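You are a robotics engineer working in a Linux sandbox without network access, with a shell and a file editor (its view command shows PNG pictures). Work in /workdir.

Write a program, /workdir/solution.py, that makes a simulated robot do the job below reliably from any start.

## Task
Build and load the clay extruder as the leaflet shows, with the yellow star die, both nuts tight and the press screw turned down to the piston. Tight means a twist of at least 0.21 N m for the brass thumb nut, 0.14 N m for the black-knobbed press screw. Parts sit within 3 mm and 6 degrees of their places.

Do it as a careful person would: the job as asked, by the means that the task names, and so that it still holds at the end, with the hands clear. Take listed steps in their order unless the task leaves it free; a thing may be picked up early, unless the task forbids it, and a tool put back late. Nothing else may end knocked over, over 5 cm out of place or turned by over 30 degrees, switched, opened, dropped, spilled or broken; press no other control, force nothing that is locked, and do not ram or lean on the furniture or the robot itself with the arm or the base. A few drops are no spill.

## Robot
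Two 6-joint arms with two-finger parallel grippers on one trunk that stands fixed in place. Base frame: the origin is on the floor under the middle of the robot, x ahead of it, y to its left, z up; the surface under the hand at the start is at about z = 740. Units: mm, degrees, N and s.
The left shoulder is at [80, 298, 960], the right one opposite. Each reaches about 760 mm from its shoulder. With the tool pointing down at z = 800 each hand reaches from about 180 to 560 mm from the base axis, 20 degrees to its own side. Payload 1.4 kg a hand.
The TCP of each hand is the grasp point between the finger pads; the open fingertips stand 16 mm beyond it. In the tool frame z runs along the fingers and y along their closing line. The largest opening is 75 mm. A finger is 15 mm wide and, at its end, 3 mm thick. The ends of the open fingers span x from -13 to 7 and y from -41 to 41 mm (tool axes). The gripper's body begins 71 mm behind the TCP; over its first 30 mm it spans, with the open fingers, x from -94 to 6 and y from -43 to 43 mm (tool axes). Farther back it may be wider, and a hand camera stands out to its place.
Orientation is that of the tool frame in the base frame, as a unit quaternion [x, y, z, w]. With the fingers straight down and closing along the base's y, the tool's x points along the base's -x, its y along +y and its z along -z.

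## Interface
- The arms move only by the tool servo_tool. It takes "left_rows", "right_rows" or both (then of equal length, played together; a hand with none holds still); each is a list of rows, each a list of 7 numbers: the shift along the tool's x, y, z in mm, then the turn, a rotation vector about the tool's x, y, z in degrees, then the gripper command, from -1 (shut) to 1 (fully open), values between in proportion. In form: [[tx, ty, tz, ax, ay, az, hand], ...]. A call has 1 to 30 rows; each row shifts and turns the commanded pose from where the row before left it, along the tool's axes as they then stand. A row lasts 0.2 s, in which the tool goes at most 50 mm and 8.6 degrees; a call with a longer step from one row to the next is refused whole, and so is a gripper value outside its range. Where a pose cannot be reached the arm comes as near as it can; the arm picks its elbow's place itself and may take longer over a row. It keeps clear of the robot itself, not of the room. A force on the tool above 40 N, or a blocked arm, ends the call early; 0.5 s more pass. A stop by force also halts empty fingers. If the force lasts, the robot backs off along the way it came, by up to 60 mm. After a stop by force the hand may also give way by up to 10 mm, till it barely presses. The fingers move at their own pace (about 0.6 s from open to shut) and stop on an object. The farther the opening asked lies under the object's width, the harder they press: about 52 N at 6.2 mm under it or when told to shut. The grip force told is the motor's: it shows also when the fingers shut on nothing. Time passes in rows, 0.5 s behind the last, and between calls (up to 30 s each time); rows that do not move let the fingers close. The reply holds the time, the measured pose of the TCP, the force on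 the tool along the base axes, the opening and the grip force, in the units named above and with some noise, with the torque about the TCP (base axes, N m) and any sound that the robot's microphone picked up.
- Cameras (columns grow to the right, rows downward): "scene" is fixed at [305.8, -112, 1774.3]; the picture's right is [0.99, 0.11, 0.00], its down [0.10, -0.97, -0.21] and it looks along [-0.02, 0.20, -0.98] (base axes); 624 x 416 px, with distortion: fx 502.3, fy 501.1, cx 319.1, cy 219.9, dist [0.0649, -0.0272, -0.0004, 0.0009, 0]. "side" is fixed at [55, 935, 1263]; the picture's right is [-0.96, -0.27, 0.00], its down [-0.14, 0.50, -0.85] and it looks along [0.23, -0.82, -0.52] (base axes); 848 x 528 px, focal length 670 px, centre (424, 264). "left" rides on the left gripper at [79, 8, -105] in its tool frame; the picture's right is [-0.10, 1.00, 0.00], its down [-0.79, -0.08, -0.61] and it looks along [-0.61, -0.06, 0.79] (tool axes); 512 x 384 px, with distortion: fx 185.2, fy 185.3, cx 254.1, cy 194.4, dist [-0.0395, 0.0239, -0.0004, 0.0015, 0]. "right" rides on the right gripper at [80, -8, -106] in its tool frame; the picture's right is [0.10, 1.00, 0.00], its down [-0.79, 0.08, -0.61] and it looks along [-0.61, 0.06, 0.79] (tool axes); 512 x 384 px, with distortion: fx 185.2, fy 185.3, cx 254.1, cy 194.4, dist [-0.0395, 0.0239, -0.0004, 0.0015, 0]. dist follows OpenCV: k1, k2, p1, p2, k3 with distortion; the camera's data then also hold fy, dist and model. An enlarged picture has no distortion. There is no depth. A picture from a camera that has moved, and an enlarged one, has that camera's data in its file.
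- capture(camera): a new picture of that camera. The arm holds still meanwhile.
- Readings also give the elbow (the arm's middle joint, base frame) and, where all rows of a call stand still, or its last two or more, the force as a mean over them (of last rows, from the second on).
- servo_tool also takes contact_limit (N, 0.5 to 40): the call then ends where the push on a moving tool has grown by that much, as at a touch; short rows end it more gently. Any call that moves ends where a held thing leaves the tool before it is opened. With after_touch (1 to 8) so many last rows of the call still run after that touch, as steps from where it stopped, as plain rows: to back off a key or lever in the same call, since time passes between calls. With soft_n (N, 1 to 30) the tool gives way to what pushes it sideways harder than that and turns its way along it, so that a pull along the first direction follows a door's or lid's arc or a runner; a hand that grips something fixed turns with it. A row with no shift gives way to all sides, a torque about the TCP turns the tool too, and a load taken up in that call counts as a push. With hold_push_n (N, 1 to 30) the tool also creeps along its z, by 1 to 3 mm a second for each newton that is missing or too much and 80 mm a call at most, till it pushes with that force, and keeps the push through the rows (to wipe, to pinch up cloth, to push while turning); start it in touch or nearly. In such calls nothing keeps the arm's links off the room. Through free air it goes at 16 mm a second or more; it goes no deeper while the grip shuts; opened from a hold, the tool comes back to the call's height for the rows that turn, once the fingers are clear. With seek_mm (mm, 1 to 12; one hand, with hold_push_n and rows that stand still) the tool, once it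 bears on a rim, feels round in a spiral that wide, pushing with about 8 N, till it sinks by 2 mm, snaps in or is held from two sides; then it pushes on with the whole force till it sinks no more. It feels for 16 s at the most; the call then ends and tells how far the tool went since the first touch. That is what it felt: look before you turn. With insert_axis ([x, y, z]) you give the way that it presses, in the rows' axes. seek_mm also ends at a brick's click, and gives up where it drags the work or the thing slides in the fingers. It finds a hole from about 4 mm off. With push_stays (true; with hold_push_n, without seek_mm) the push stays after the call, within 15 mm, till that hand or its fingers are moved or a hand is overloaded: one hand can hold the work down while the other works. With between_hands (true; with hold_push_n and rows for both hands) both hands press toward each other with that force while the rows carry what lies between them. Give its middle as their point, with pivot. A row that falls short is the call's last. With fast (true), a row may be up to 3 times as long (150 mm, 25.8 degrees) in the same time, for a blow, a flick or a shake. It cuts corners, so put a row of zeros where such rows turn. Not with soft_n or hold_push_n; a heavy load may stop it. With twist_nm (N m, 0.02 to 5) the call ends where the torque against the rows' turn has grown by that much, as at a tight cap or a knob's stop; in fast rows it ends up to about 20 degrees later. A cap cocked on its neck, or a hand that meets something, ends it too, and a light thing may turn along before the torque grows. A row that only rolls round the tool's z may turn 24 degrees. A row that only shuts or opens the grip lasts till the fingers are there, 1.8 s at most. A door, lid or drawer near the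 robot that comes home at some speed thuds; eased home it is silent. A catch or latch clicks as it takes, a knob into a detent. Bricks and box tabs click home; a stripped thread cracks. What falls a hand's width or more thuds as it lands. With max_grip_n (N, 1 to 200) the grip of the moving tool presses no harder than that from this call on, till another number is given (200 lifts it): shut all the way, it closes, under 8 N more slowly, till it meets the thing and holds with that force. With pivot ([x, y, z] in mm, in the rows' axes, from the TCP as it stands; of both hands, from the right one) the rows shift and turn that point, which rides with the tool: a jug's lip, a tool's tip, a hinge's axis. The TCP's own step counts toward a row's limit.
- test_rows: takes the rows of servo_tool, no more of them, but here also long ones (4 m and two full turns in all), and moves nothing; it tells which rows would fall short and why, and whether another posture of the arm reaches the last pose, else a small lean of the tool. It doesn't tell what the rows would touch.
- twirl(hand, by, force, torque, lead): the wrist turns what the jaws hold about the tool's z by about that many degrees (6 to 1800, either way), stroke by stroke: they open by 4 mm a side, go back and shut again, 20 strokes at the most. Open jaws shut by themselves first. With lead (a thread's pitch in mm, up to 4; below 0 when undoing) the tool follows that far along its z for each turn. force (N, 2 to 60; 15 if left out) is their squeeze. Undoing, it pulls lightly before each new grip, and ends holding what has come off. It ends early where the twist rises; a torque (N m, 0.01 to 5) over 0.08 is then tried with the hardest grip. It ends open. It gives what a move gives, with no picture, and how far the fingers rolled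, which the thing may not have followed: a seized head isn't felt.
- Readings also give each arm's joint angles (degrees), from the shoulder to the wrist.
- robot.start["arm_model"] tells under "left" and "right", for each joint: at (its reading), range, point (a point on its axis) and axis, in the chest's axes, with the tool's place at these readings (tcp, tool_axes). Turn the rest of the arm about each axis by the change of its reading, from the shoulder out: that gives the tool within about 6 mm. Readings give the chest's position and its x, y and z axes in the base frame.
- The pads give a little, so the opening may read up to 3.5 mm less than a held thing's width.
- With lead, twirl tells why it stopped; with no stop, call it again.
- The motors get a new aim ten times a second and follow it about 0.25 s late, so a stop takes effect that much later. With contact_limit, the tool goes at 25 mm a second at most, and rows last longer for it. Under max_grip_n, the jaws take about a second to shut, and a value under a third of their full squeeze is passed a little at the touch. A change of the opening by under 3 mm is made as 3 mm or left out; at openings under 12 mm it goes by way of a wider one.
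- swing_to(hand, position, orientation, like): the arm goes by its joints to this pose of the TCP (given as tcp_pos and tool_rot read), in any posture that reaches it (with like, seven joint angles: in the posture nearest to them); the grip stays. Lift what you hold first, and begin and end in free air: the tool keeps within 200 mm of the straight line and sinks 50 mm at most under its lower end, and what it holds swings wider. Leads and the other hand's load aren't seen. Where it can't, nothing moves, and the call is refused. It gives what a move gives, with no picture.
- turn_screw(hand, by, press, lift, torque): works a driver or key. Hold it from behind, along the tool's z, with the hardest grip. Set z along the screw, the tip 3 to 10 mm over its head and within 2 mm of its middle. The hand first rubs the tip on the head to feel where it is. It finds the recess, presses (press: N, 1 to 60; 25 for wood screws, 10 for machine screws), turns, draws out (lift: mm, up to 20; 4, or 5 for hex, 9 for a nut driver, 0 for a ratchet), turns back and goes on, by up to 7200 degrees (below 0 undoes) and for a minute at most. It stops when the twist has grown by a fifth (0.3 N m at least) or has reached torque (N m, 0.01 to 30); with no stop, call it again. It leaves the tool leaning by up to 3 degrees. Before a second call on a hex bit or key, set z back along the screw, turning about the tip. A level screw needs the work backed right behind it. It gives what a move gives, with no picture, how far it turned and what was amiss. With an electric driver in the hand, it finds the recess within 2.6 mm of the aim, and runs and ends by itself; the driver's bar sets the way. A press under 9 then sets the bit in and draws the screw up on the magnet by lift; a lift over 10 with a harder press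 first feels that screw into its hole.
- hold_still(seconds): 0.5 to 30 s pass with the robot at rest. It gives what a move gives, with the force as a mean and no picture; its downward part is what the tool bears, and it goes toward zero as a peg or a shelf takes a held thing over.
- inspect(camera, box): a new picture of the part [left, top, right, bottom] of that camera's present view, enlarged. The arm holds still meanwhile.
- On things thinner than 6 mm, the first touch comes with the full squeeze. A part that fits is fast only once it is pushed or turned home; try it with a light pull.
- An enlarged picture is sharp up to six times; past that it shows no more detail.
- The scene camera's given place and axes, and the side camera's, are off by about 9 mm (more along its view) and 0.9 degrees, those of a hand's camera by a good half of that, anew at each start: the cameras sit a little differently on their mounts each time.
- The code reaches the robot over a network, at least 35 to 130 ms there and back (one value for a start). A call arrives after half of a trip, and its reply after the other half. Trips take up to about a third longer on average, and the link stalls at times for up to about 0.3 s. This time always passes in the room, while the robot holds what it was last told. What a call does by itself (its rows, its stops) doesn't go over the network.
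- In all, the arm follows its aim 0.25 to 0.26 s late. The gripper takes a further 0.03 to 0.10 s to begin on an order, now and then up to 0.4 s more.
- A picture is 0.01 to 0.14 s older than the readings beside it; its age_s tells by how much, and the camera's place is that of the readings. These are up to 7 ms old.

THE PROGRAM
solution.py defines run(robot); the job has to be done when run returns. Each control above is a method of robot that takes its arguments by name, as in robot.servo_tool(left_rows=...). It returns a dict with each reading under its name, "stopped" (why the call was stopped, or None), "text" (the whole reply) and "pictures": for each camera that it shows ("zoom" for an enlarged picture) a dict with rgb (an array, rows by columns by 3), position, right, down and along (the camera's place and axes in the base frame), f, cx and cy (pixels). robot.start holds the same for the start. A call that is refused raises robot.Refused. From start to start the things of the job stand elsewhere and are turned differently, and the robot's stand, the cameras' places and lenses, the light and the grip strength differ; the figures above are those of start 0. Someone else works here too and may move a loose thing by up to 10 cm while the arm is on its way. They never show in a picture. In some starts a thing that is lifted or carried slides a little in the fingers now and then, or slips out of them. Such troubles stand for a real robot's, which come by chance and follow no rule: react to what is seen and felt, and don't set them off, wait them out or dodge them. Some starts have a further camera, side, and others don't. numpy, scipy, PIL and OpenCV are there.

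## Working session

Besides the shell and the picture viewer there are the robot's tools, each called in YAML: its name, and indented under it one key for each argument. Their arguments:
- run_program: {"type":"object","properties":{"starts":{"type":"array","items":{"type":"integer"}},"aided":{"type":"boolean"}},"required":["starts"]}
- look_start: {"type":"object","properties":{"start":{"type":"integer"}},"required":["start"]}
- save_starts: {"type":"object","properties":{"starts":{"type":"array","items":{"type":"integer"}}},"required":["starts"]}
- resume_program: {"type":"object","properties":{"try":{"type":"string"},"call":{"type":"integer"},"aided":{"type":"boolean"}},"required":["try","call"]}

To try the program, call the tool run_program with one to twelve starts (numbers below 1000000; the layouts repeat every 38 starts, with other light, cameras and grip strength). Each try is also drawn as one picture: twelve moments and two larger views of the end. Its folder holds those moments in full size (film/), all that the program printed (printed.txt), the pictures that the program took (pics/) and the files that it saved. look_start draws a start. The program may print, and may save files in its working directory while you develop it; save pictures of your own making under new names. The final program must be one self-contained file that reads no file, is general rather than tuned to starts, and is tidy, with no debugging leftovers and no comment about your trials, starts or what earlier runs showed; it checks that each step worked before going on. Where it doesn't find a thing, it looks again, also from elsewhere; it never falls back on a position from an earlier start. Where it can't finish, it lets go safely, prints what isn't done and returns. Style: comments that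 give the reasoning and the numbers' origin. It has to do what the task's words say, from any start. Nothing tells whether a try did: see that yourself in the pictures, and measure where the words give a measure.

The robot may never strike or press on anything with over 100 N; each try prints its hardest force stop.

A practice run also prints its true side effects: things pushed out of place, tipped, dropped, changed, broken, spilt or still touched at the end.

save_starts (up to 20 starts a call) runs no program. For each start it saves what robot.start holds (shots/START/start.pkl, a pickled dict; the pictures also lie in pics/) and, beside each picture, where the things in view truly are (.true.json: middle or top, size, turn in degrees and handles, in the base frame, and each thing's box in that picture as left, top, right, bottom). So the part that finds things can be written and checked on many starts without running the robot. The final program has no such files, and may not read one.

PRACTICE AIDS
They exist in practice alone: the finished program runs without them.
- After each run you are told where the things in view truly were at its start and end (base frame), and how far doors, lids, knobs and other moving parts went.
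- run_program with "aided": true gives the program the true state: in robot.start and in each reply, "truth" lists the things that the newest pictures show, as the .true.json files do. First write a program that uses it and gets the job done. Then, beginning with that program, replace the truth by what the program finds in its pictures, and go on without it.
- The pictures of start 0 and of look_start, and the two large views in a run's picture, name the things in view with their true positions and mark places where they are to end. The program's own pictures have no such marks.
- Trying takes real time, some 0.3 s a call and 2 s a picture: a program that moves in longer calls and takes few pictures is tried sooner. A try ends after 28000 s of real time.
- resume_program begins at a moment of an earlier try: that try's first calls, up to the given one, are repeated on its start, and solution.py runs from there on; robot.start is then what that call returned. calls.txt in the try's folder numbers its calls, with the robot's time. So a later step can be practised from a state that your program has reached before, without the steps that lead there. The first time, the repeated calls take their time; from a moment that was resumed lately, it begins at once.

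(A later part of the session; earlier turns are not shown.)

```bash
cd /workdir; grep -v change runs/042_start44/log.txt | sed 's/ \+/ /g; s/array//g' | cut -c1-220 | tail -22
```

```text
[218 305s 10r] settled 0 [-0.68 -1.21 -0.98 0.15 0.12 -0.13]
[227 314s 16r] settled 6 [ 0.51 -0.64 -1.45 0.07 -0.21 -0.05]
[228 316s 20r] gripped 55 53.6 [ 0.01 -0.57 1.56 -0.07 -0.2 0.08]
[232 325s 34r] Q [-25.65 50.04 -57.77 -19.09 -12.67 -32.13]
[233 325s 35r] top 0 trail [-0.06 -0.48 0.48 -0.71 0.43 0.58] score 0.48 camera off [ -5.98 -10.17 -1.04 7.65 -2.85 -5.77]
[235 326s 37r] top 1 trail [-0.04 0.24 1.25 0.18 0.42 0.62] score 0.66 camera off [-6.28 -5.95 -2.91 -0.02 0.21 0.31]
[237 328s 40r] top 2 trail [-0.03 0.18 1.23 0.14 0.4 0.59] score 0.65 camera off [-6.38 -6.14 -2.65 0.1 0.15 0.26]
[239 329s 42r] top 3 trail [-0.03 0.21 1.16 0.17 0.4 0.59] score 0.66 camera off [-6.57 -6.19 -2.65 0.09 0.19 0.24]
[241 331s 44r] top 4 trail [-0.03 0.2 1.15 0.16 0.4 0.59] score 0.65 camera off [-6.53 -6.11 -2.66 0.13 0.18 0.26]
[243 332s 47r] top 5 trail [-0.03 0.21 1.15 0.15 0.4 0.59] score 0.65 camera off [-6.58 -6.16 -2.71 0.09 0.18 0.26]
[245 334s 49r] top 6 trail [-0.03 0.2 1.14 0.15 0.4 0.59] score 0.65 camera off [-6.62 -6.12 -2.67 0.09 0.18 0.28]
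[247 336s 51r] top 7 trail [-0.05 0.2 1.14 0.15 0.42 0.59] score 0.65 camera off [-6.36 -6.27 -2.71 0.08 0.14 0.26]
[250 340s 58r] back 0 trail [ 0.08 1.21 0.12 1.12 -0.43 -0.11] score 0.75 camera off [-1.84 -0.38 1.02 0.24 0.14 0.19]
[252 342s 60r] back 1 trail [ 0.08 1.26 0.1 1.12 -0.43 -0.17] score 0.75 camera off [-2.02 -0.2 0.86 0.21 0.2 0.13]
[254 343s 63r] back 2 trail [ 0.07 1.25 0.11 1.13 -0.43 -0.17] score 0.75 camera off [-1.77 -0.2 0.88 0.2 0.17 0.09]
[256 345s 65r] back 3 trail [ 0.06 1.26 0.1 1.12 -0.44 -0.17] score 0.75 camera off [-1.8 -0.38 0.63 0.15 0.19 0.09]
[258 346s 67r] back 4 trail [ 0.06 1.23 0.14 1.12 -0.44 -0.16] score 0.75 camera off [-1.76 -0.33 0.81 0.16 0.17 0.1 ]
[260 348s 69r] back 5 trail [ 0.06 1.22 0.14 1.13 -0.43 -0.1 ] score 0.76 camera off [-1.67 -0.45 0.63 0.14 0.12 0.16]
[263 352s 76r] slow top 0 trail [-0.31 -0.3 0.6 -0.11 0.9 0.41] score 0.58 camera off [-8.64 -8.92 -0.36 2.41 -0.78 -1.18]
[265 354s 78r] slow top 1 trail [-0.29 0.58 -0.09 0.82 0.61 0.42] score 0.64 camera off [-8.32 -7.53 -3. -0.03 0.08 0.3 ]
[267 355s 81r] slow top 2 trail [-0.27 0.59 -0.08 0.83 0.59 0.42] score 0.64 camera off [-8.38 -7.49 -3.07 -0.04 0.06 0.32]
[269 357s 83r] slow top 3 trail [-0.26 0.55 0.02 0.76 0.59 0.42] score 0.64 camera off [-8.42 -7.01 -2.88 0.08 0.01 0.35]
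```

```bash
cd /workdir; wc -l src/*.py
```

```text
    19 src/00_head.py
    84 src/10_poses.py
   258 src/20_shapes.py
   201 src/30_vision.py
   321 src/40_arm.py
    66 src/45_hand.py
   305 src/50_parts.py
   142 src/60_plan.py
   181 src/70_scene.py
   875 src/80_job.py
    13 src/90_run.py
  2465 total
```

```bash
cd /workdir; cat src/40_arm.py
```

```text
# ------------------------------------------------------------------- the arms

# The links' lengths and the joints' ranges are those of robot.start["arm_model"].
SHOULDERS = {"left": shift(60, 300, 960), "right": shift(60, -300, 960)}
UPPER, FORE, WRIST, HAND = 264, (245, 0, 60), 74, (-44, 0, -166.3)
LOWEST = np.array([-140, -88, -66, -178, -88, -118.])   # the elbow is straight at -76
HIGHEST = np.array([140, 118, 85, -2, 88, 118.])
DOWN = Ry(180)
PADS = (0, 0, 10)       # the middle of the finger pads, in the tool's frame


def links(q):
    """The frames of the six joints and of the tool, from the shoulder's frame."""
    frames = [Rz(q[0])]
    for step in (shift(20) @ Ry(q[1]), shift(z=UPPER) @ Ry(q[2]), shift(*FORE) @ Ry(q[3]),
                 shift(z=-WRIST) @ Rx(q[4]), Rz(q[5]), shift(*HAND) @ DOWN):
        frames.append(frames[-1] @ step)
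    return np.array(frames)


def joint_axes(frames):
    return frames[np.arange(6), :3, [2, 1, 1, 1, 0, 2]]


def jacobian_at(frames, T):
    """The twist of T, in its own axes, for a degree of each joint."""
    axes = joint_axes(frames)
    sweep = np.radians(np.cross(axes, T[:3, 3] - frames[:6, :3, 3]))
    return np.c_[sweep @ T[:3, :3], axes @ T[:3, :3]].T


def joints_for(T):
    """The joint angles for a tool pose or a stack of them; not a number beyond reach."""
    axes = T[..., :3, :3] @ DOWN[:3, :3]
    wrist = T[..., :3, 3] - axes @ HAND
    swing = np.arctan2(wrist[..., 1], wrist[..., 0])
    c, s = np.cos(swing)[..., None], np.sin(swing)[..., None]
    out, side = c * axes[..., 0, :] + s * axes[..., 1, :], c * axes[..., 1, :] - s * axes[..., 0, :]
    pitch = np.arctan2(out[..., 2], axes[..., 2, 2])
    x = norm(wrist[..., :2]) - 20 + WRIST * np.sin(pitch)
    z = wrist[..., 2] + WRIST * np.cos(pitch)
    fore = norm(FORE)
    cosine = (x * x + z * z - UPPER ** 2 - fore ** 2) / (2 * UPPER * fore)
    bend = np.arccos(np.where(abs(cosine) < 1, cosine, np.nan))
    shoulder = np.arctan2(x, z) - np.arctan2(fore * np.sin(bend), UPPER + fore * cosine)
    elbow = bend - np.arctan2(FORE[0], FORE[2])
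    return np.degrees(np.stack([swing, shoulder, elbow, pitch - shoulder - elbow,
                                -np.arcsin(np.clip(side[..., 2], -1, 1)),
                                np.arctan2(side[..., 0], side[..., 1])], -1))


def room(q):
    """How far the joints are from the nearest end of their ranges; negative beyond reach."""
    return np.nan_to_num(np.minimum(q - LOWEST, HIGHEST - q).min(-1), nan=-99)


def weight_torques(frames):
    """The torques (N m) of the links' weight, from rough masses (kg) of an arm of this size."""
    at, axes = frames[:, :3, 3], joint_axes(frames)
    masses = np.array([1.3, 1, .45, .4, .35, .6])
    places = np.array([(at[1] + at[2]) / 2, (at[2] + at[3]) / 2, at[3], at[4],
                       *apply(frames[6], [(-44, 0, -130), (-35, 0, -75)])])
    borne = np.array([2, 3, 3, 4, 5, 6]) > np.arange(6)[:, None]
    moments = (borne * masses) @ places - (borne @ masses)[:, None] * at[:6]
    return (np.cross(moments, [0, 0, -9.81e-3]) * axes).sum(1)


class Calibration:
    """Where an arm truly is for given readings.

    Five groups of six numbers explain the difference to about 0.3 mm: the joints'
    zero errors, their sag per N m of weight, their flex per degree that they trail
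    the command, and twists of the shoulder and of the camera on its mount.
    """
    USUAL = np.r_[np.zeros(6), 0, .04, 0, .3, .7, 0, .35, .06, .04, .06, .22, .15, np.zeros(12)]
    SIGMA = np.r_[np.full(6, 2.5), .01, .03, .03, .25, .4, .1, .12, .05, .05, .08, .1, .1,
                  15, 15, 15, 1.2, 1.2, 1.2, 6, 6, 8, .6, .6, .6]
    REST = spread(.35, .08)     # what the model leaves unexplained at the camera

    def __init__(self, shoulder, mount):
        self.given_shoulder, self.given_mount = shoulder, mount
        self.values, self.cov = self.USUAL.copy(), np.diag(self.SIGMA ** 2)
        self.records = []
        self.update()

    def update(self):
        self.zero, self.sag, self.flex, at_shoulder, at_mount = self.values.reshape(5, 6)
        self.shoulder = self.given_shoulder @ twist(at_shoulder)
        self.mount = self.given_mount @ twist(at_mount)

    def error(self, q, trail):
        return self.zero + self.sag * weight_torques(links(q)) + self.flex * trail

    def frames(self, q, trail):
        return self.shoulder @ links(q + self.error(q, trail))

    def camera(self, q, trail):
        """The camera's pose, and its twist for a unit of each value."""
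        frames = self.frames(q, trail)
        camera = frames[6] @ self.mount
        joints = jacobian_at(frames, camera)
        return camera, np.hstack([joints, joints * weight_torques(links(q)), joints * trail,
                                  adjoint(inv(camera) @ self.shoulder), np.eye(6)])

    def learn(self, q, trail, camera, information):
        """Adds a measured camera pose and solves again, distrusting those that disagree."""
        information = information @ np.linalg.inv(np.eye(6) + self.REST @ information)
        self.records.append((q, trail, camera, information))
        for attempt in range(3):
            total = np.diag(self.SIGMA ** -2.)
            pull = total @ (self.USUAL - self.values)
            for q, trail, camera, information in self.records:
                model, slopes = self.camera(q, trail)
                miss = untwist(inv(model) @ camera)
                weight = 1 / (1 + (miss @ information @ miss) / 30) if attempt else 1
                total += weight * slopes.T @ information @ slopes
                pull += weight * slopes.T @ information @ miss
            self.cov = np.linalg.inv(total)
            self.values = self.values + self.cov @ pull
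            self.update()


class Arm:
    """One arm, steered by its joint readings so that the true tool gets where it should."""

    # How far (degrees) friction leaves each joint behind its command, as measured in free air.
    FRICTION = np.array([.2, .65, .45, .5, .45, .45])
    STIFFNESS = np.array([80, 80, 80, 10, 10, 10])      # N m a radian, measured under a known weight

    def __init__(self, robot, name):
        self.robot, self.name = robot, name
        self.read(robot.start)
        self.command, self.opening, self.held = self.q.copy(), 75., None
        read_tool = SHOULDERS[name] @ links(self.q)[6]
        mount = inv(read_tool) @ camera_place(robot.start["pictures"][name])
        self.model = Calibration(SHOULDERS[name], mount)
        self.lag = np.array([-self.FRICTION, self.FRICTION])    # after a move down, and up
        self.failures = []      # tool poses at which something went wrong

    def read(self, reply):
        """Blends the joint and tool readings, which are rounded in different ways."""
        self.reply = {key[len(self.name) + 1:]: v for key, v in reply.items() if key.startswith(self.name)}
        j, side = self.reply["joint angles"], 1 if self.name == "left" else -1
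        q = np.array([-side * j[0], j[1], j[3] - 90, j[4] - 90, side * (j[5] - 90), side * j[6]])
        frames = SHOULDERS[self.name] @ links(q)
        tool = pose(Rotation.from_quat(self.reply["tool_rot"]).as_matrix(), self.reply["tcp_pos"])
        noise = np.repeat([.1, .06], 3)
        slopes = jacobian_at(frames, frames[6]) / noise[:, None]
        miss = untwist(inv(frames[6]) @ tool) / noise
        self.q = q + np.linalg.solve(slopes.T @ slopes + np.eye(6) / .04 ** 2, slopes.T @ miss)

    @property
    def width(self):
        return self.reply["grip_width"]

    def grips(self, width):
        """Whether the shut fingers hold something that wide. The pads give by up to
        3.5 mm, and a fingertip may bear on the hub of a nut or knob."""
        return -3.5 < self.width - width < 5

    @property
    def trail(self):
        return self.q - self.command

    @property
    def tool(self):
        return self.model.frames(self.q, self.trail)[6]

    def rough_joints(self, T):
        return joints_for(inv(self.model.shoulder) @ T) - self.model.zero

    def joints(self, T):
        """The readings at which the true tool is at T."""
        q = self.rough_joints(T)
        if room(q) < -3:
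            raise Setback("a pose is out of reach")
        return q + self.model.zero - self.model.error(q, self.trail)

    def send(self, commands, **options):
        """Plays one row for each set of joint commands."""
        grip = float(np.clip(self.opening / 37.5 - 1, -1, 1))
        for first in range(0, len(commands), 30):
            batch = commands[first:first + 30]
            tools = [links(q)[6] for q in (self.command, *batch)]
            rows = [[*map(float, untwist(inv(a) @ b)), grip] for a, b in zip(tools, tools[1:])]
            try:
                reply = self.robot.servo_tool(**{self.name + "_rows": rows}, **options)
            except self.robot.Refused as refusal:
                raise Setback(f"a move was refused: {refusal}") from None
            self.read(reply)
            self.command = np.array(batch[-1])
            if reply["stopped"]:
                self.command, self.lag = self.q.copy(), self.lag - self.lag.mean(0)
                raise Setback(f"the {self.name} arm was stopped: {reply['stopped']}")

    def bend(self, q, force, at):
        """How far the command must lead for a force at a point given in the tool's frame."""
        frames = self.model.shoulder @ links(q)
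        slopes = jacobian_at(frames, pose(at=apply(frames[6], at)))[:3]
        return np.degrees(np.degrees(slopes.T @ force) / 1000 / self.STIFFNESS)

    def lead(self, q, step):
        """The command that ends a step of the joints at q, against friction and the load.

        Every move comes with a tremor of some tenths of a degree. A joint that is to
        stay is commanded to the middle of its friction band, where that can't shift it.
        """
        share = np.clip(step / .3, -1, 1) * np.where(abs(step) > 1, 1, .85)
        command = q + self.lag.mean(0) + share * (self.lag[1] - self.lag[0]) / 2
        if self.held:
            command += self.bend(q, (0, 0, self.held.kind.weight), self.held.middle)
        return command

    def follow(self, waypoints, pace=35, push=0, **options):
        """Goes through the waypoints (readings) at a pace in mm a row, eased in and out."""
        steps = np.diff([self.q, *waypoints], axis=0)
        path = [self.command] + [self.lead(q, step) + self.bend(q, (0, 0, -push), PADS)
                                 for q, step in zip(waypoints, steps)]
        fine = np.vstack([np.linspace(a, b, int(abs(b - a).max() / 2) + 1, endpoint=False)
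                          for a, b in zip(path, path[1:])] + [path[-1]])
        tools = [links(q)[6] for q in fine]
        moves = np.array([untwist(inv(a) @ b) for a, b in zip(tools, tools[1:])])
        effort = np.maximum(norm(moves[:, :3]) / pace, norm(moves[:, 3:]) / np.clip(pace / 2, 3, 7))
        done = np.r_[0, np.cumsum(effort + 1e-9)]
        n = int(np.ceil(done[-1] + min(2, 2 * done[-1])))
        speed = np.minimum(np.minimum(np.arange(n), np.arange(n)[::-1]) + 1, 3)
        at = np.cumsum(speed) / speed.sum() * done[-1]
        self.send(np.transpose([np.interp(at, done, column) for column in fine.T]), **options)

    def go(self, goal, pace=35):
        """One move through free air, from which the joints' present friction is learnt."""
        step = goal - self.q
        self.follow([goal], pace)
        short, far = np.clip(goal - self.q, -1, 1), abs(step) > 1
        self.lag += short * np.where(far, np.where([step < 0, step > 0], .55, .15), .25)
        band = np.clip((self.lag[1] - self.lag[0]) / 2, .4 * self.FRICTION, 2 * self.FRICTION)
        self.lag = np.clip(self.lag.mean(0), -2, 2) + [-band, band]
        say('   BLOCKED goal', goal, 'q', self.q, 'command', self.command, 'lag', self.lag.ravel()) if norm((links(goal) - links(self.q))[6, :3, 3]) > 16 else 0
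        if norm((links(goal) - links(self.q))[6, :3, 3]) > 16:
            raise Setback(f"something is in the {self.name} hand's way")

    def axes_at(self, T):
        """Level axes at T, with x along the arm's reach, in which direction it is least exact."""
        way = (T - self.model.shoulder)[:2, 3]
        return shift(*T[:3, 3]) @ Rz(np.degrees(np.arctan2(way[1], way[0])))

    def settle(self, T, within, point=np.eye(4), tries=6):
        """Corrects until the point (a pose in the tool's frame) is where T puts it: within
        so much along the reach, across it and in height, and turned by less than a degree."""
        scale = 1 / np.r_[within, 1.5, 1.5, 1]
        for attempt in range(tries + 1):
            here = self.axes_at(self.tool @ point)
            miss = untwist(inv(here) @ T @ inv(self.tool) @ here) * scale
            if norm(miss) < 1 or attempt == tries:
                break
            goal = self.joints(T)
            if norm(miss / scale) < 6:
                slopes = jacobian_at(self.model.frames(self.q, self.trail), here)
                goal = self.q + fewest_steps(slopes * scale[:, None], miss)
            self.go(goal, pace=12)
        say('    settled', attempt, miss / scale)
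        return norm(miss) < 1

    def bear(self, T, force, at, rows=3):
        """Moves in touch with something: to T, pushing with the force at a point of the tool's frame."""
        goal = self.joints(T)
        command = self.lead(goal, goal - self.q) + self.bend(goal, force, at)
        self.send(np.linspace(self.command, command, rows + 1)[1:])

    def twist_on(self, point, step):
        """The clockwise torque (N m) that the hand puts on an upright axis through the point.

        The joints are springs, so their lag tells it more finely than the force reading.
        """
        slopes = jacobian_at(self.model.frames(self.q, self.trail), pose(at=point))
        slopes[:3] = np.degrees(slopes[:3]) / 1000
        lag = np.radians(self.lead(self.q, step) - self.command)
        compliance = slopes.T / self.STIFFNESS[:, None] / np.radians(.3)
        prior = np.diag(np.array([3, 3, 3, .08, .08, 2]) ** -2.)
        return np.linalg.solve(compliance.T @ compliance + prior, compliance.T @ lag / np.radians(.3))

    def relax(self):
        """Takes away what push is left, so that the hand stays put when it lets go."""
        self.send(np.linspace(self.command, self.q + self.lag.mean(0), 3)[1:])

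    def grip(self, opening, **options):
        self.opening = opening
        self.send([self.command], **options)

    def look(self, hiders, *regions):
        """Pictures of the regions: each some points, or None for the whole view."""
        camera, slopes = self.model.camera(self.q, self.trail)
        doubt = 3 * (slopes @ self.model.cov @ slopes.T + self.model.REST)
        views = [zoom(self.robot, self.name, r if r is None else apply(inv(camera), r)) for r in regions]
        return Sight(views, camera, doubt, [*hiders, Thing(finger_shape(round(self.width)), self.tool)])


def fewest_steps(slopes, miss):
    """Joint steps that remove most of a miss. Each joint that moves stops a little
    off (the sigmas below, in degrees), so only those worth that risk take part."""
    risk = norm(slopes.T * np.array([.08, .2, .25, .2, .12, .15])[:, None]) ** 2
    best, least = np.zeros(6), np.inf
    for subset in range(1, 64):
        used = np.array([subset >> j & 1 for j in range(6)], bool)
        A = slopes[:, used]
        step = np.linalg.solve(A.T @ A + np.diag(risk[used]), A.T @ miss)
        cost = norm(miss - A @ step) ** 2 + risk[used] @ (1 + step ** 2)
        if cost < least and abs(step).min() > .06:
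            best, least = np.zeros(6), cost
            best[used] = step
    return best


class Setback(Exception):
    """A step did not go as planned; the job looks again and tries anew."""



class Stuck(Setback):
    """The hand or its load does not come free."""
```

```bash
cd /workdir; sed -n 1,440p src/80_job.py
```

```text
# -------------------------------------------------------------------- the job

class Job:
    def __init__(self, robot):
        self.robot = robot
        self.arms = [Arm(robot, name) for name in SHOULDERS]
        self.fixtures = [Thing(PLATFORM), Thing(Shape(Box(400, 900, 700, 905, x=600)))]
        self.loose, self.built, self.clutter = [], [], []
        self.doubted, self.cleared = [], []     # where parts were missed, and the kinds that were moved aside
        self.leg, self.gripped = None, None     # how the part in the hand was taken, and how it sat then
        self.aimed_at, self.inserting = None, False
        self.stand = self.scene_camera = self.surveyed = None

    def things(self, but=None):
        return [t for t in (*self.fixtures, *self.clutter, *self.loose, *self.built) if t is not but]

    def travel(self, arm, goal, margin=20):
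        path = free_path(arm, goal, [GROUND, *self.things()], arm.held, margin)
        if len(path) == 1:
            arm.go(goal, pace=28 if arm.held else 42)
        else:
            arm.follow(path, pace=28 if arm.held else 42)

    def park(self, arm):
        """Swings the arm out to its side, clear of the other arm and of the scene camera's view."""
        goal = np.array([85 if arm.name == "left" else -85, -5, 12, -14, 0, 0])
        if abs(goal - arm.q).max() > 5:
            self.travel(arm, goal)

    def only(self, arm):
        for other in self.arms:
            if other is not arm:
                self.park(other)

    def find_bench(self):
        for arm in sorted(self.arms, key=lambda arm: -abs(arm.tool[1, 3])):
            self.park(arm)
        self.scene_camera, base = find_bench(self.robot)
        self.fixtures = [Thing(Shape(BLOCK)), Thing(PLATFORM, base)]
        self.stand = Thing(STAND)
        self.built = [self.stand]
        for arm in self.arms:
            arm.model.given_shoulder = base @ SHOULDERS[arm.name]
            arm.model.update()

    def lookouts(self, arm, points):
        """Random postures from which the hand's camera sees all the points, each with the room round it."""
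        toward = apply(inv(arm.model.shoulder), points.mean(0))
        middle = np.array([np.degrees(np.arctan2(toward[1], toward[0])), 30, 10, -17, 0, 0])
        for q in middle + np.random.default_rng(1).uniform(-1, 1, (2500, 6)) * (35, 40, 45, 33, 30, 80):
            q[3] -= q[1] + q[2]     # drawn as the hand's pitch
            seen = apply(inv(arm.model.frames(q, 0)[6] @ arm.model.mount), points)
            # The hand camera sees 54 degrees to the sides and 46 up; the fingers fill its lower part.
            if (room(q) > 10 and (abs(seen[:, 0]) < seen[:, 2]).all() and norm(seen.mean(0)) < 520
                    and (abs(seen[:, 1] + .25 * seen[:, 2]) < .6 * seen[:, 2]).all()):
                yield q, gap(arm, q, [GROUND, *self.things()], enough=80)

    def calibrate(self, arm):
        """Looks at the stand from postures that tell most about the arm's errors."""
        self.only(arm)
        postures = [(q, room_left, arm.model.camera(q, 0)[1]) for q, room_left in self.lookouts(arm, STAND.corners)]
        for _ in range(min(14, len(postures))):
            known = len(arm.model.records)
            if known >= 8:
                return
            margin = 35 if known else 75    # before the first picture the hand may be 40 mm off

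            def worth(posture):
                q, room_left, slopes = posture
                gain = np.linalg.slogdet(arm.model.REST + slopes @ arm.model.cov @ slopes.T)[1]
                return gain - abs(q - arm.q).max() / 50 - 100 * (room_left < margin)

            q = postures.pop(int(np.argmax([worth(p) for p in postures])))[0]
            self.travel(arm, q, margin=30 if known else 60)
            sight = arm.look(self.loose, None, Shape(Box(75, 110, 0, ROD_TOP + 20)).corners)
            found = sight.find_camera(wide=known < 4)
            if found.score > .4 and found.count > 30:
                gained = np.linalg.inv(found.cov) - np.linalg.inv(sight.doubt)
                arm.model.learn(arm.q, arm.trail, found.pose, gained)
        raise Setback(f"the {arm.name} camera does not find the stand")

    def missing(self):
        """The kinds of the parts that are neither built in nor known to lie about."""
        kinds = [step.kind for step in STEPS]
        for part in (*self.built[1:], *self.loose):
            kinds.remove(part.kind)
        return kinds

    def doubts(self, spot):
        """How often a close look has missed a part at that spot."""
        return sum(norm((spot - other)[:2]) < 12 for other in self.doubted)

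    def overview(self):
        for arm in self.arms:
            self.park(arm)
        return zoom(self.robot, "scene")

    def unmoved(self, things, view):
        """Those things that look the same in the scene camera's view as at the last survey, or are hidden."""
        kept = []
        for thing in things:
            before, points = self.surveyed.tone, apply(thing.place, thing.shape.skin)
            change = norm(view.tone * np.median(before / view.tone, (0, 1)) - before)[..., None]
            pixels = view.project(apply(inv(self.scene_camera), points))
            shown = view.shows(pixels)
            for built in self.built:
                shown &= ~built.shape.hides(apply(inv(built.place), points), (inv(built.place) @ self.scene_camera)[:3, 3])
            # Grain changes the tone by less than 1.
            say('   change', getattr(getattr(thing, 'kind', 0), 'name', 'clutter'), (view.sample(change, pixels)[shown] > 1.5).sum() / max(shown.sum(), 1), np.percentile(view.sample(change, pixels), 70))
            if (view.sample(change, pixels)[shown] > 1.5).sum() <= .3 * shown.sum():
                kept.append(thing)
        return kept

    def anything_moved(self):
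        things = self.loose + self.clutter
        return self.unmoved(things, self.overview()) != things

    def survey(self, wanted=None):
        """Finds the loose things anew. For a wanted part that the scene camera misses, the hands look round."""
        whole = self.overview()
        tiles = [Shape(Box(120, 110, TABLE, 40, x, y)).corners for y in range(-400, 401, 200) for x in (-120, 100)]
        survey = Survey([whole, *map(self.scene_view, tiles)], self.scene_camera, self.stand)
        self.loose = [part for part in self.loose if part.perched or self.unmoved([part], whole)]
        self.clutter, self.surveyed = survey.find_clutter(), whole
        self.add_parts(survey)
        for base in (self.stand, self.fixtures[0]):
            if wanted in self.missing():
                self.seek_on(base, wanted, survey)
        for x, y in product((-90, 130), (0, 200, -200, 400, -400)):
            if wanted not in self.missing() or any(part.kind is wanted for part in self.loose):
                return
            self.look_round(self.arms[y < 0], x, y)

    def scene_view(self, points):
        return zoom(self.robot, "scene", apply(inv(self.scene_camera), points), 1)

    def view_from(self, arm, eye, region):
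        """Brings the hand's camera as near to the eye point as it gets with the region in view, if at all."""
        postures = [q for q, room_left in self.lookouts(arm, region) if room_left > 40]
        if postures:
            self.only(arm)
            self.travel(arm, min(postures, key=lambda q: norm(arm.model.camera(q, 0)[0][:3, 3] - eye)))
        return bool(postures)

    def look_round(self, arm, x, y):
        """Seeks the missing parts about a spot, with a hand's camera from straight above."""
        region = Shape(Box(100, 100, TABLE, 0, x, y)).corners
        if self.view_from(arm, (x, y, 300), region):
            quarters = [(region + corner * (1, 1, 0) + (0, 0, 20)) / 2 for corner in region[region[:, 2] == 0]]
            sight = arm.look([], None, *quarters)
            self.add_parts(Survey(sight.views, sight.camera, self.stand))

    def seek_on(self, base, kind, survey):
        """Seeks a part that may have landed on the base or against it, from above and from both sides."""
        things, region, relief = self.things(), base.surround(25), Relief(self.things())
        spots = grid(region.min(0), region.max(0), 4.5)
        spots[:, 2] = relief.under(spots) + 10
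        spots = spots[[survey.share(kind.colour, spot + kind.disc) > .3 for spot in spots]]
        if len(spots) == 0:
            return
        region = Shape(Box(*np.ptp(spots, axis=0)[:2] / 2 + 30, 0, spots[:, 2].max() + 30,
                           *(spots.min(0) + spots.max(0))[:2] / 2)).corners
        sights = [Sight([self.scene_view(region)], self.scene_camera, spread(.7, .02), things)]
        for arm, side in zip(self.arms, (1, -1)):
            if self.view_from(arm, base.middle * (1, 1, 0) + (-140, 150 * side, 340), region):
                sights.append(arm.look([GROUND, *things], region))
        fits = rummage(sights, kind, spots, relief)
        say('SEEK', kind.name, len(spots), len(sights), [(round(float(f.score), 2), round(f.count), apply(f.pose, kind.head).round(), round(lean(f.pose))) for f in fits[:4]], dump(locals()))
        for found in fits:
            part = Part(kind, found.pose, perched=True)
            if (found.score > .33 and self.doubts(part.middle) < 2
                    and survey.share(kind.colour, apply(part.place, kind.inside)) > .4):
                # A slug that has fallen into the barrel is where it belongs, and can't be taken out.
                home = kind is SLUG and self.built[-1].distance(part.middle[None]) < -5
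                (self.built if home else self.loose).append(part)
                return

    def add_parts(self, survey):
        for thing in self.things():
            survey.claim(thing, 20 if thing is self.stand else TABLE)
        # What has twice proved to be no part is passed over.
        survey.spots = [spot for spot in survey.spots if self.doubts(spot) < 2]
        self.loose += survey.find_parts(self.missing(), [self.fixtures[0], *self.built, *self.loose])
        say('SURVEY', [(p.kind.name, p.place[:3, 3].round(), round(lean(p.place))) for p in self.loose], len(self.clutter))

    def stack_before(self, step):
        """The parts of all earlier steps, at their seats."""
        number = next(n for n, other in enumerate(STEPS) if other is step)
        return [Thing(s.kind.shape, self.stand.place @ s.spot @ shift(z=s.seat)) for s in STEPS[:number]]

    def resting_sites(self, kind, place, things):
        """For each arm, the ways to take a part from a place or lay it there."""
        return [Site(arm, kind, place, self.lift_for(kind, place), things, self.play(place),
                     steepest=100 if self.over_stand(place) else 61) for arm in self.arms]

    def seat_sites(self, step, things):
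        """The ways to hold a part at its seat. At the end of the arms' reach no grip
        clears the rods all the way down, and the holder must slide the rest by itself."""
        for arm, early in product(self.arms, (0, 14, 28) if step.kind is HOLDER else (0,)):
            height = step.release + early
            site = Site(arm, step.kind, self.stand.place @ step.spot @ shift(z=height), max(ROD_TOP + 12 - height, 25),
                        things, play=3, slant=30, steepest=100, turns=2 * bool(step.kind.pitch))
            blind = (site.tools @ arm.model.mount)[..., 2, 2] > .2      # the camera looks up, away from the stand
            site.costs += early / 2 + 10 * blind
            if step.kind is SCREW:      # held by the knob's faces it swings too easily to be set on its thread
                site.costs[SCREW.widths == KNOB_THICK] = np.inf
            yield site

    def route(self, part, step, things, aside=False, clear_of=()):
        """The first leg of the cheapest way to the seat and whether it is the only one, or None.

        A part that is only moved aside for now must stay within reach when its step comes.
        A leg costs about 5; laying the part down on the way is counted as 8 more.
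        """
        starts = self.resting_sites(part.kind, part.place, things)
        things = things + (self.stack_before(step) if aside else [])
        ends = list(self.seat_sites(step, things))
        way, least = None, 60
        for start, end in () if aside else product(starts, ends):
            if leg := best_leg(start, end, least):
                way, least = (leg, True), leg.cost
        detours = []
        for place in self.free_spots(part, [*things, *clear_of]) if least > 14 else ():
            stops = self.resting_sites(part.kind, place, things)
            for start, stop in zip(starts, stops):
                if first := best_leg(start, stop, least - 9):
                    for again, end in product(stops, ends):
                        if second := best_leg(again, end, least - 8 - first.cost):
                            way, least = (first, False), first.cost + second.cost + 8
                    detours.append((-first.cost - lean(place) / 10, (first, False)))
        if not way and detours and lean(part.place) > 45:       # a tipped part may need more legs
            return best(detours, 1)[0]
        return way

    def over_stand(self, place):
        return (abs(apply(inv(self.stand.place), place[:3, 3])[:2]) < STAND.high[:2] + 5).all()

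    def play(self, place):
        """By how much the fingers must open beyond a part's width; the rods leave them little room."""
        return 4 if self.over_stand(place) else 7

    def lift_for(self, kind, place):
        """How far a part must be lifted before it may be carried off, or the hand to be clear of it."""
        heights = apply(place, kind.shape.corners)[:, 2]
        return max(HOVER, np.ptp(heights) - 60, (ROD_TOP + 10 - heights.min()) * self.over_stand(place))

    def free_spots(self, part, things):
        """Places on the board, well clear of all else, where a part could be laid down."""
        kind, tipped = part.kind, lean(part.place)
        flat = [Rz(yaw) for yaw in range(0, 1 if kind.round else 180, 45)]
        rests = [] if kind is SCREW else list(flat)
        if kind.round and tipped > 45:
            rests += [Rz(yaw) @ kind.side for yaw in range(0, 180 if kind.two_ended else 360, 45)]
        if tipped > 135 and not kind.two_ended:
            rests += [T @ Rx(180) for T in flat]
        if kind in (HOLDER, YOKE) and tipped > 135:     # it is turned over by way of its end
            rests += [Rz(yaw) @ Ry(90) for yaw in range(0, 360, 45)]
        for rest in rests:
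            rest = settled(kind, shift(-120) @ rest, self.stand)
            for x, y in product((-160, -120, -80, -10, 60), range(-270, 271, 60)):
                place = shift(*(x, y) - apply(rest, kind.head)[:2]) @ rest
                skin = apply(place, kind.shape.skin[::3])
                if (BOARD.distance(skin * (1, 1, 0) - (0, 0, 6)).max() < -5 and norm(place[:3, 3] - part.place[:3, 3]) > 60
                        and clearance(np.c_[skin, 0 * skin[:, 0]], things) > 18):
                    yield place

    def slide(self, arm, T, stride=25):
        """Takes the tool straight up or down to T, in strides that each correct the one before.
        A way up ends with the arm's reach. Returns by how much the tool stays below its goal."""
        start = arm.tool
        while T[2, 3] > start[2, 3] and room(arm.rough_joints(T)) < 3:
            T = shift(z=-3) @ T
        n = int(np.ceil(norm((T - start)[:3, 3]) / stride))
        for k in range(1, n + 1):
            arm.go(arm.joints(shift(z=(start[2, 3] - T[2, 3]) * (1 - k / n)) @ T), pace=12)
        return T[2, 3] - arm.tool[2, 3]

    def lift(self, arm, rise):
        """Takes the hand straight up. A short first stride tells if it is caught, before it drags anything."""
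        start = arm.tool
        for height in (12, rise) if rise > 14 else (12,):
            if all(self.slide(arm, shift(z=height) @ start) > 8 for _ in range(2)):
                arm.relax()
                raise Stuck(f"the {arm.name} hand is caught")

    def look_at(self, arm, thing, margin=12):
        return arm.look([GROUND, *self.things()], thing.surround(margin))

    def measure(self, arm, part):
        """Measures a loose part with the hand's camera."""
        kind, sight, head = part.kind, self.look_at(arm, part, 22), apply(part.place, part.kind.head)
        sight.hiders.remove(part)
        if part.perched:
            found = sight.find(kind.shape, part.place, spread(3, 3, 1.5, 3, 3, 3), wide=True)
        else:
            found = locate(sight, kind, head, kind.lies_like(part.place), self.stand, on_top=False, tries=600)
        say('  measure', kind.name, found.score, found.count, apply(found.pose, kind.head) - head, lean(found.pose))
        # A poor fit may only be due to the light, if the part has been found there again.
        enough = (.25 if kind.round else .45) * (.6 if self.doubts(part.middle) else 1)
        if found.score < enough + .25:
            askew = rummage([sight], kind, grid(head - 18, head + 19, 3), Relief(self.things(part)))[0]
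            say('  askew', askew.score, askew.count, apply(askew.pose, kind.head) - head, lean(askew.pose))
            if askew.score > max(found.score + .06, enough + .15) and evidence(askew) > evidence(found):
                found = askew
        # The other dies, one green and one blue, have the same outline.
        if found.score < enough or kind is DIE and sight.greenish(apply(found.pose, kind.inside)):
            self.doubted.append(part.middle)
            self.loose.remove(part)
            raise Setback(f"the {kind.name} is not where it was")
        part.place = found.pose

    def pick(self, part, leg):
        """Takes the part and lifts it, unless a close look shows that the grip must be planned anew."""
        arm, kind, grip = leg.arm, part.kind, part.kind.grips[leg.grip]
        width, lift, play = kind.widths[leg.grip], self.lift_for(kind, part.place), self.play(part.place)
        self.only(arm)
        arm.opening = min(75, width + (play if self.over_stand(part.place) else 24))
        self.travel(arm, arm.joints(shift(z=lift) @ leg.start))
        if self.over_stand(part.place):
            self.slide(arm, shift(z=HOVER) @ leg.start)
        self.measure(arm, part)
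        tools = kind.alike(part.place) @ grip
        tool = tools[norm((tools - leg.start)[:, :3, :3].reshape(-1, 9)).argmin()]
        change, q, things = untwist(inv(leg.start) @ tool), arm.rough_joints(tool), self.things(part)
        if norm(change[:3]) > 15 or norm(change[3:]) > 12 or room(q) < 1 or gap(arm, q, things, width + play) < 0:
            self.back_off(arm)
            return False
        opening = arm.opening = max((min(75, width + extra) for extra in (18, 14, 10, 7, play)),
                                    key=lambda w: min(gap(arm, q, things, w), (w - width) / 2))
        self.slide(arm, shift(z=HOVER - 15) @ tool)
        arm.settle(shift(z=HOVER - 15) @ tool, (2.5, min(2, (opening - width) / 4), 5))
        self.slide(arm, shift(z=1) @ tool, 15)
        arm.settle(tool, (2.5, 2, 1.3))
        off = untwist(inv(arm.tool) @ tool)
        arm.grip(0, max_grip_n=kind.squeeze)
        say('  gripped', width, arm.width, off)
        if not arm.grips(width):
            arm.grip(opening)
            raise Setback(f"the fingers missed the {kind.name}")
        self.loose.remove(part)
        # The flat pads have centred the part between them and turned it square.
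        arm.held, part.place = part, twist(off * (1, 0, 1, 0, 1, 0)) @ inv(grip)
        self.leg, self.gripped = leg._replace(start=tool), part.place
        self.lift(arm, lift)
        return True

    def check_hand(self, arm, suspected=None):
        """Measures how the part sits in the fingers, since it may have slid or dropped.

        Edges behind the part can feign a slide. They look different from higher up,
        so a suspected slide is believed only if a picture from there shows it, too.
        """
        part, tool = arm.held, arm.tool
        if not arm.grips(part.kind.widths[self.leg.grip]):
            raise Setback(f"the {part.kind.name} slipped out of the fingers")
        seen = Thing(part.shape, tool @ part.place)
        sight = arm.look([*self.things(), seen], seen.surround(10))
        sight.doubt = spread(.1, .03)
        pads = inv(self.gripped) @ shift(*PADS)
        snug = carried(spread(.4, 1, .4, .7, 1.5, .8), pads) + spread(.01, .01, .01, .01, .01, part.kind.spin)
        # A round part may roll a little between the pads as they close, but it keeps its height.
        along = np.cross(pads[:3, 1], (0, 0, 1))
        snug[:3, :3] += np.outer(along, along) * (1.5 if part.kind.round else .5) ** 2
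        slid = snug + carried(spread(4, .1, 4, .1, 8, .1), pads)
        # Each guess with its doubt, and by how much it must fit better than the plain one.
        guesses = [(self.gripped, snug, 0), (self.gripped, slid, .04 if suspected is None else .15)]
        if suspected is not None:
            guesses.append((suspected, snug + carried(spread(.8, .1, .8, .1, 1.5, .1), pads), .04))
        fits = [sight.find(part.shape, tool @ place, cov, seen, wide=True) for place, cov, _ in guesses]
        choice = np.argmax([found.score - lead for found, (*_, lead) in zip(fits, guesses)])
        say('  hand', arm.width, fits[0].score, max(f.score for f in fits[1:]), untwist(inv(tool) @ fits[choice].pose @ inv(self.gripped)), 'choice', choice, [round(float(f.score), 2) for f in fits], 'foot', (inv(tool) @ fits[choice].pose - part.place)[:3, 3])
        if choice and suspected is None:
            self.slide(arm, shift(z=15) @ tool)
            return self.check_hand(arm, inv(tool) @ fits[choice].pose)
        part.place = inv(tool) @ fits[choice].pose
        if choice:
            self.gripped = part.place

    def let_go(self, arm):
        """Opens only as far as there is room: between the rods, fingers would wedge and lift the stand."""
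        arm.relax()
        widths = [min(75, arm.width + 1.5 + extra) for extra in (12, 9, 6, 4.5, 3)]
        arm.grip(next((w for w in widths if gap(arm, arm.q, self.things(), w) > 2), widths[-1]))
        arm.held = None

    def leave(self, arm):
        """Lets the held part go where it is, on the stand."""
        part, place = arm.held, arm.tool @ arm.held.place
        self.let_go(arm)
        part.place, part.perched = place, True
        self.loose.append(part)

    def set_down(self, arm, tool):
        """Lays the held part down where it would lie if it sat in the planned grip at this tool pose."""
        part = arm.held
        place = tool @ inv(part.kind.grips[self.leg.grip])
        lift = self.lift_for(part.kind, place)
        self.travel(arm, arm.joints(shift(z=lift) @ tool))
        self.check_hand(arm)
        tool = self.aim(arm, tool, place)
        self.slide(arm, shift(z=4) @ tool)
        arm.bear(tool, (0, 0, -1), part.middle, 4)
        self.let_go(arm)
        part.place, part.perched = place, part.perched and self.over_stand(place)
        self.loose.append(part)
        self.slide(arm, shift(z=lift) @ tool)

    def next_leg(self, part, step, aside=False):
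        """The part to move next, its leg, and whether that ends at the seat; or None.
        If loose parts bar every way, the nearest of those is moved aside first."""
        if way := self.route(part, step, self.things(part), aside):
            return part, *way
        if self.route(part, step, [thing for thing in self.things() if thing not in self.loose], aside):
            around = Thing(Shape(Cylinder(130, 0, 80)), shift(*part.middle[:2]))
            for other in sorted(self.loose, key=lambda other: norm(other.middle - part.middle))[1:4]:
                if way := self.route(other, LAST_STEP[other.kind], self.things(other), True, [around]):
                    return other, *way

    def take(self, part, leg, direct):
        """Makes one leg with the part. Tells whether it is now held in a grip that serves at its seat."""
        say('ROUTE', part.kind.name, leg.arm.name, leg.cost, part.kind.widths[leg.grip], untwist(part.kind.grips[leg.grip] @ DOWN), leg.end[:3, 3], direct)
        self.leg, self.aimed_at = leg, leg.start
        if not self.pick(part, leg):
            return False
        self.aimed_at = leg.end
        if not direct:
            self.set_down(leg.arm, leg.end)
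        return direct

    def grip_cost(self, kind, place, things, limit):
        """The cost of the easiest grip on a part at that place, or the limit."""
        legs = [best_leg(site, site, limit) for site in self.resting_sites(kind, place, things)]
        return min([leg.cost for leg in legs if leg], default=limit)

    def shoves(self, part):
        """The free level shifts of a part, best first: to where a grip is easy, or else toward open space."""
        things, skin, rated = self.things(part), apply(shift(z=3) @ part.place, part.shape.skin), []
        for yaw in range(0, 360, 30):
            for length in range(10, 91, 10):
```

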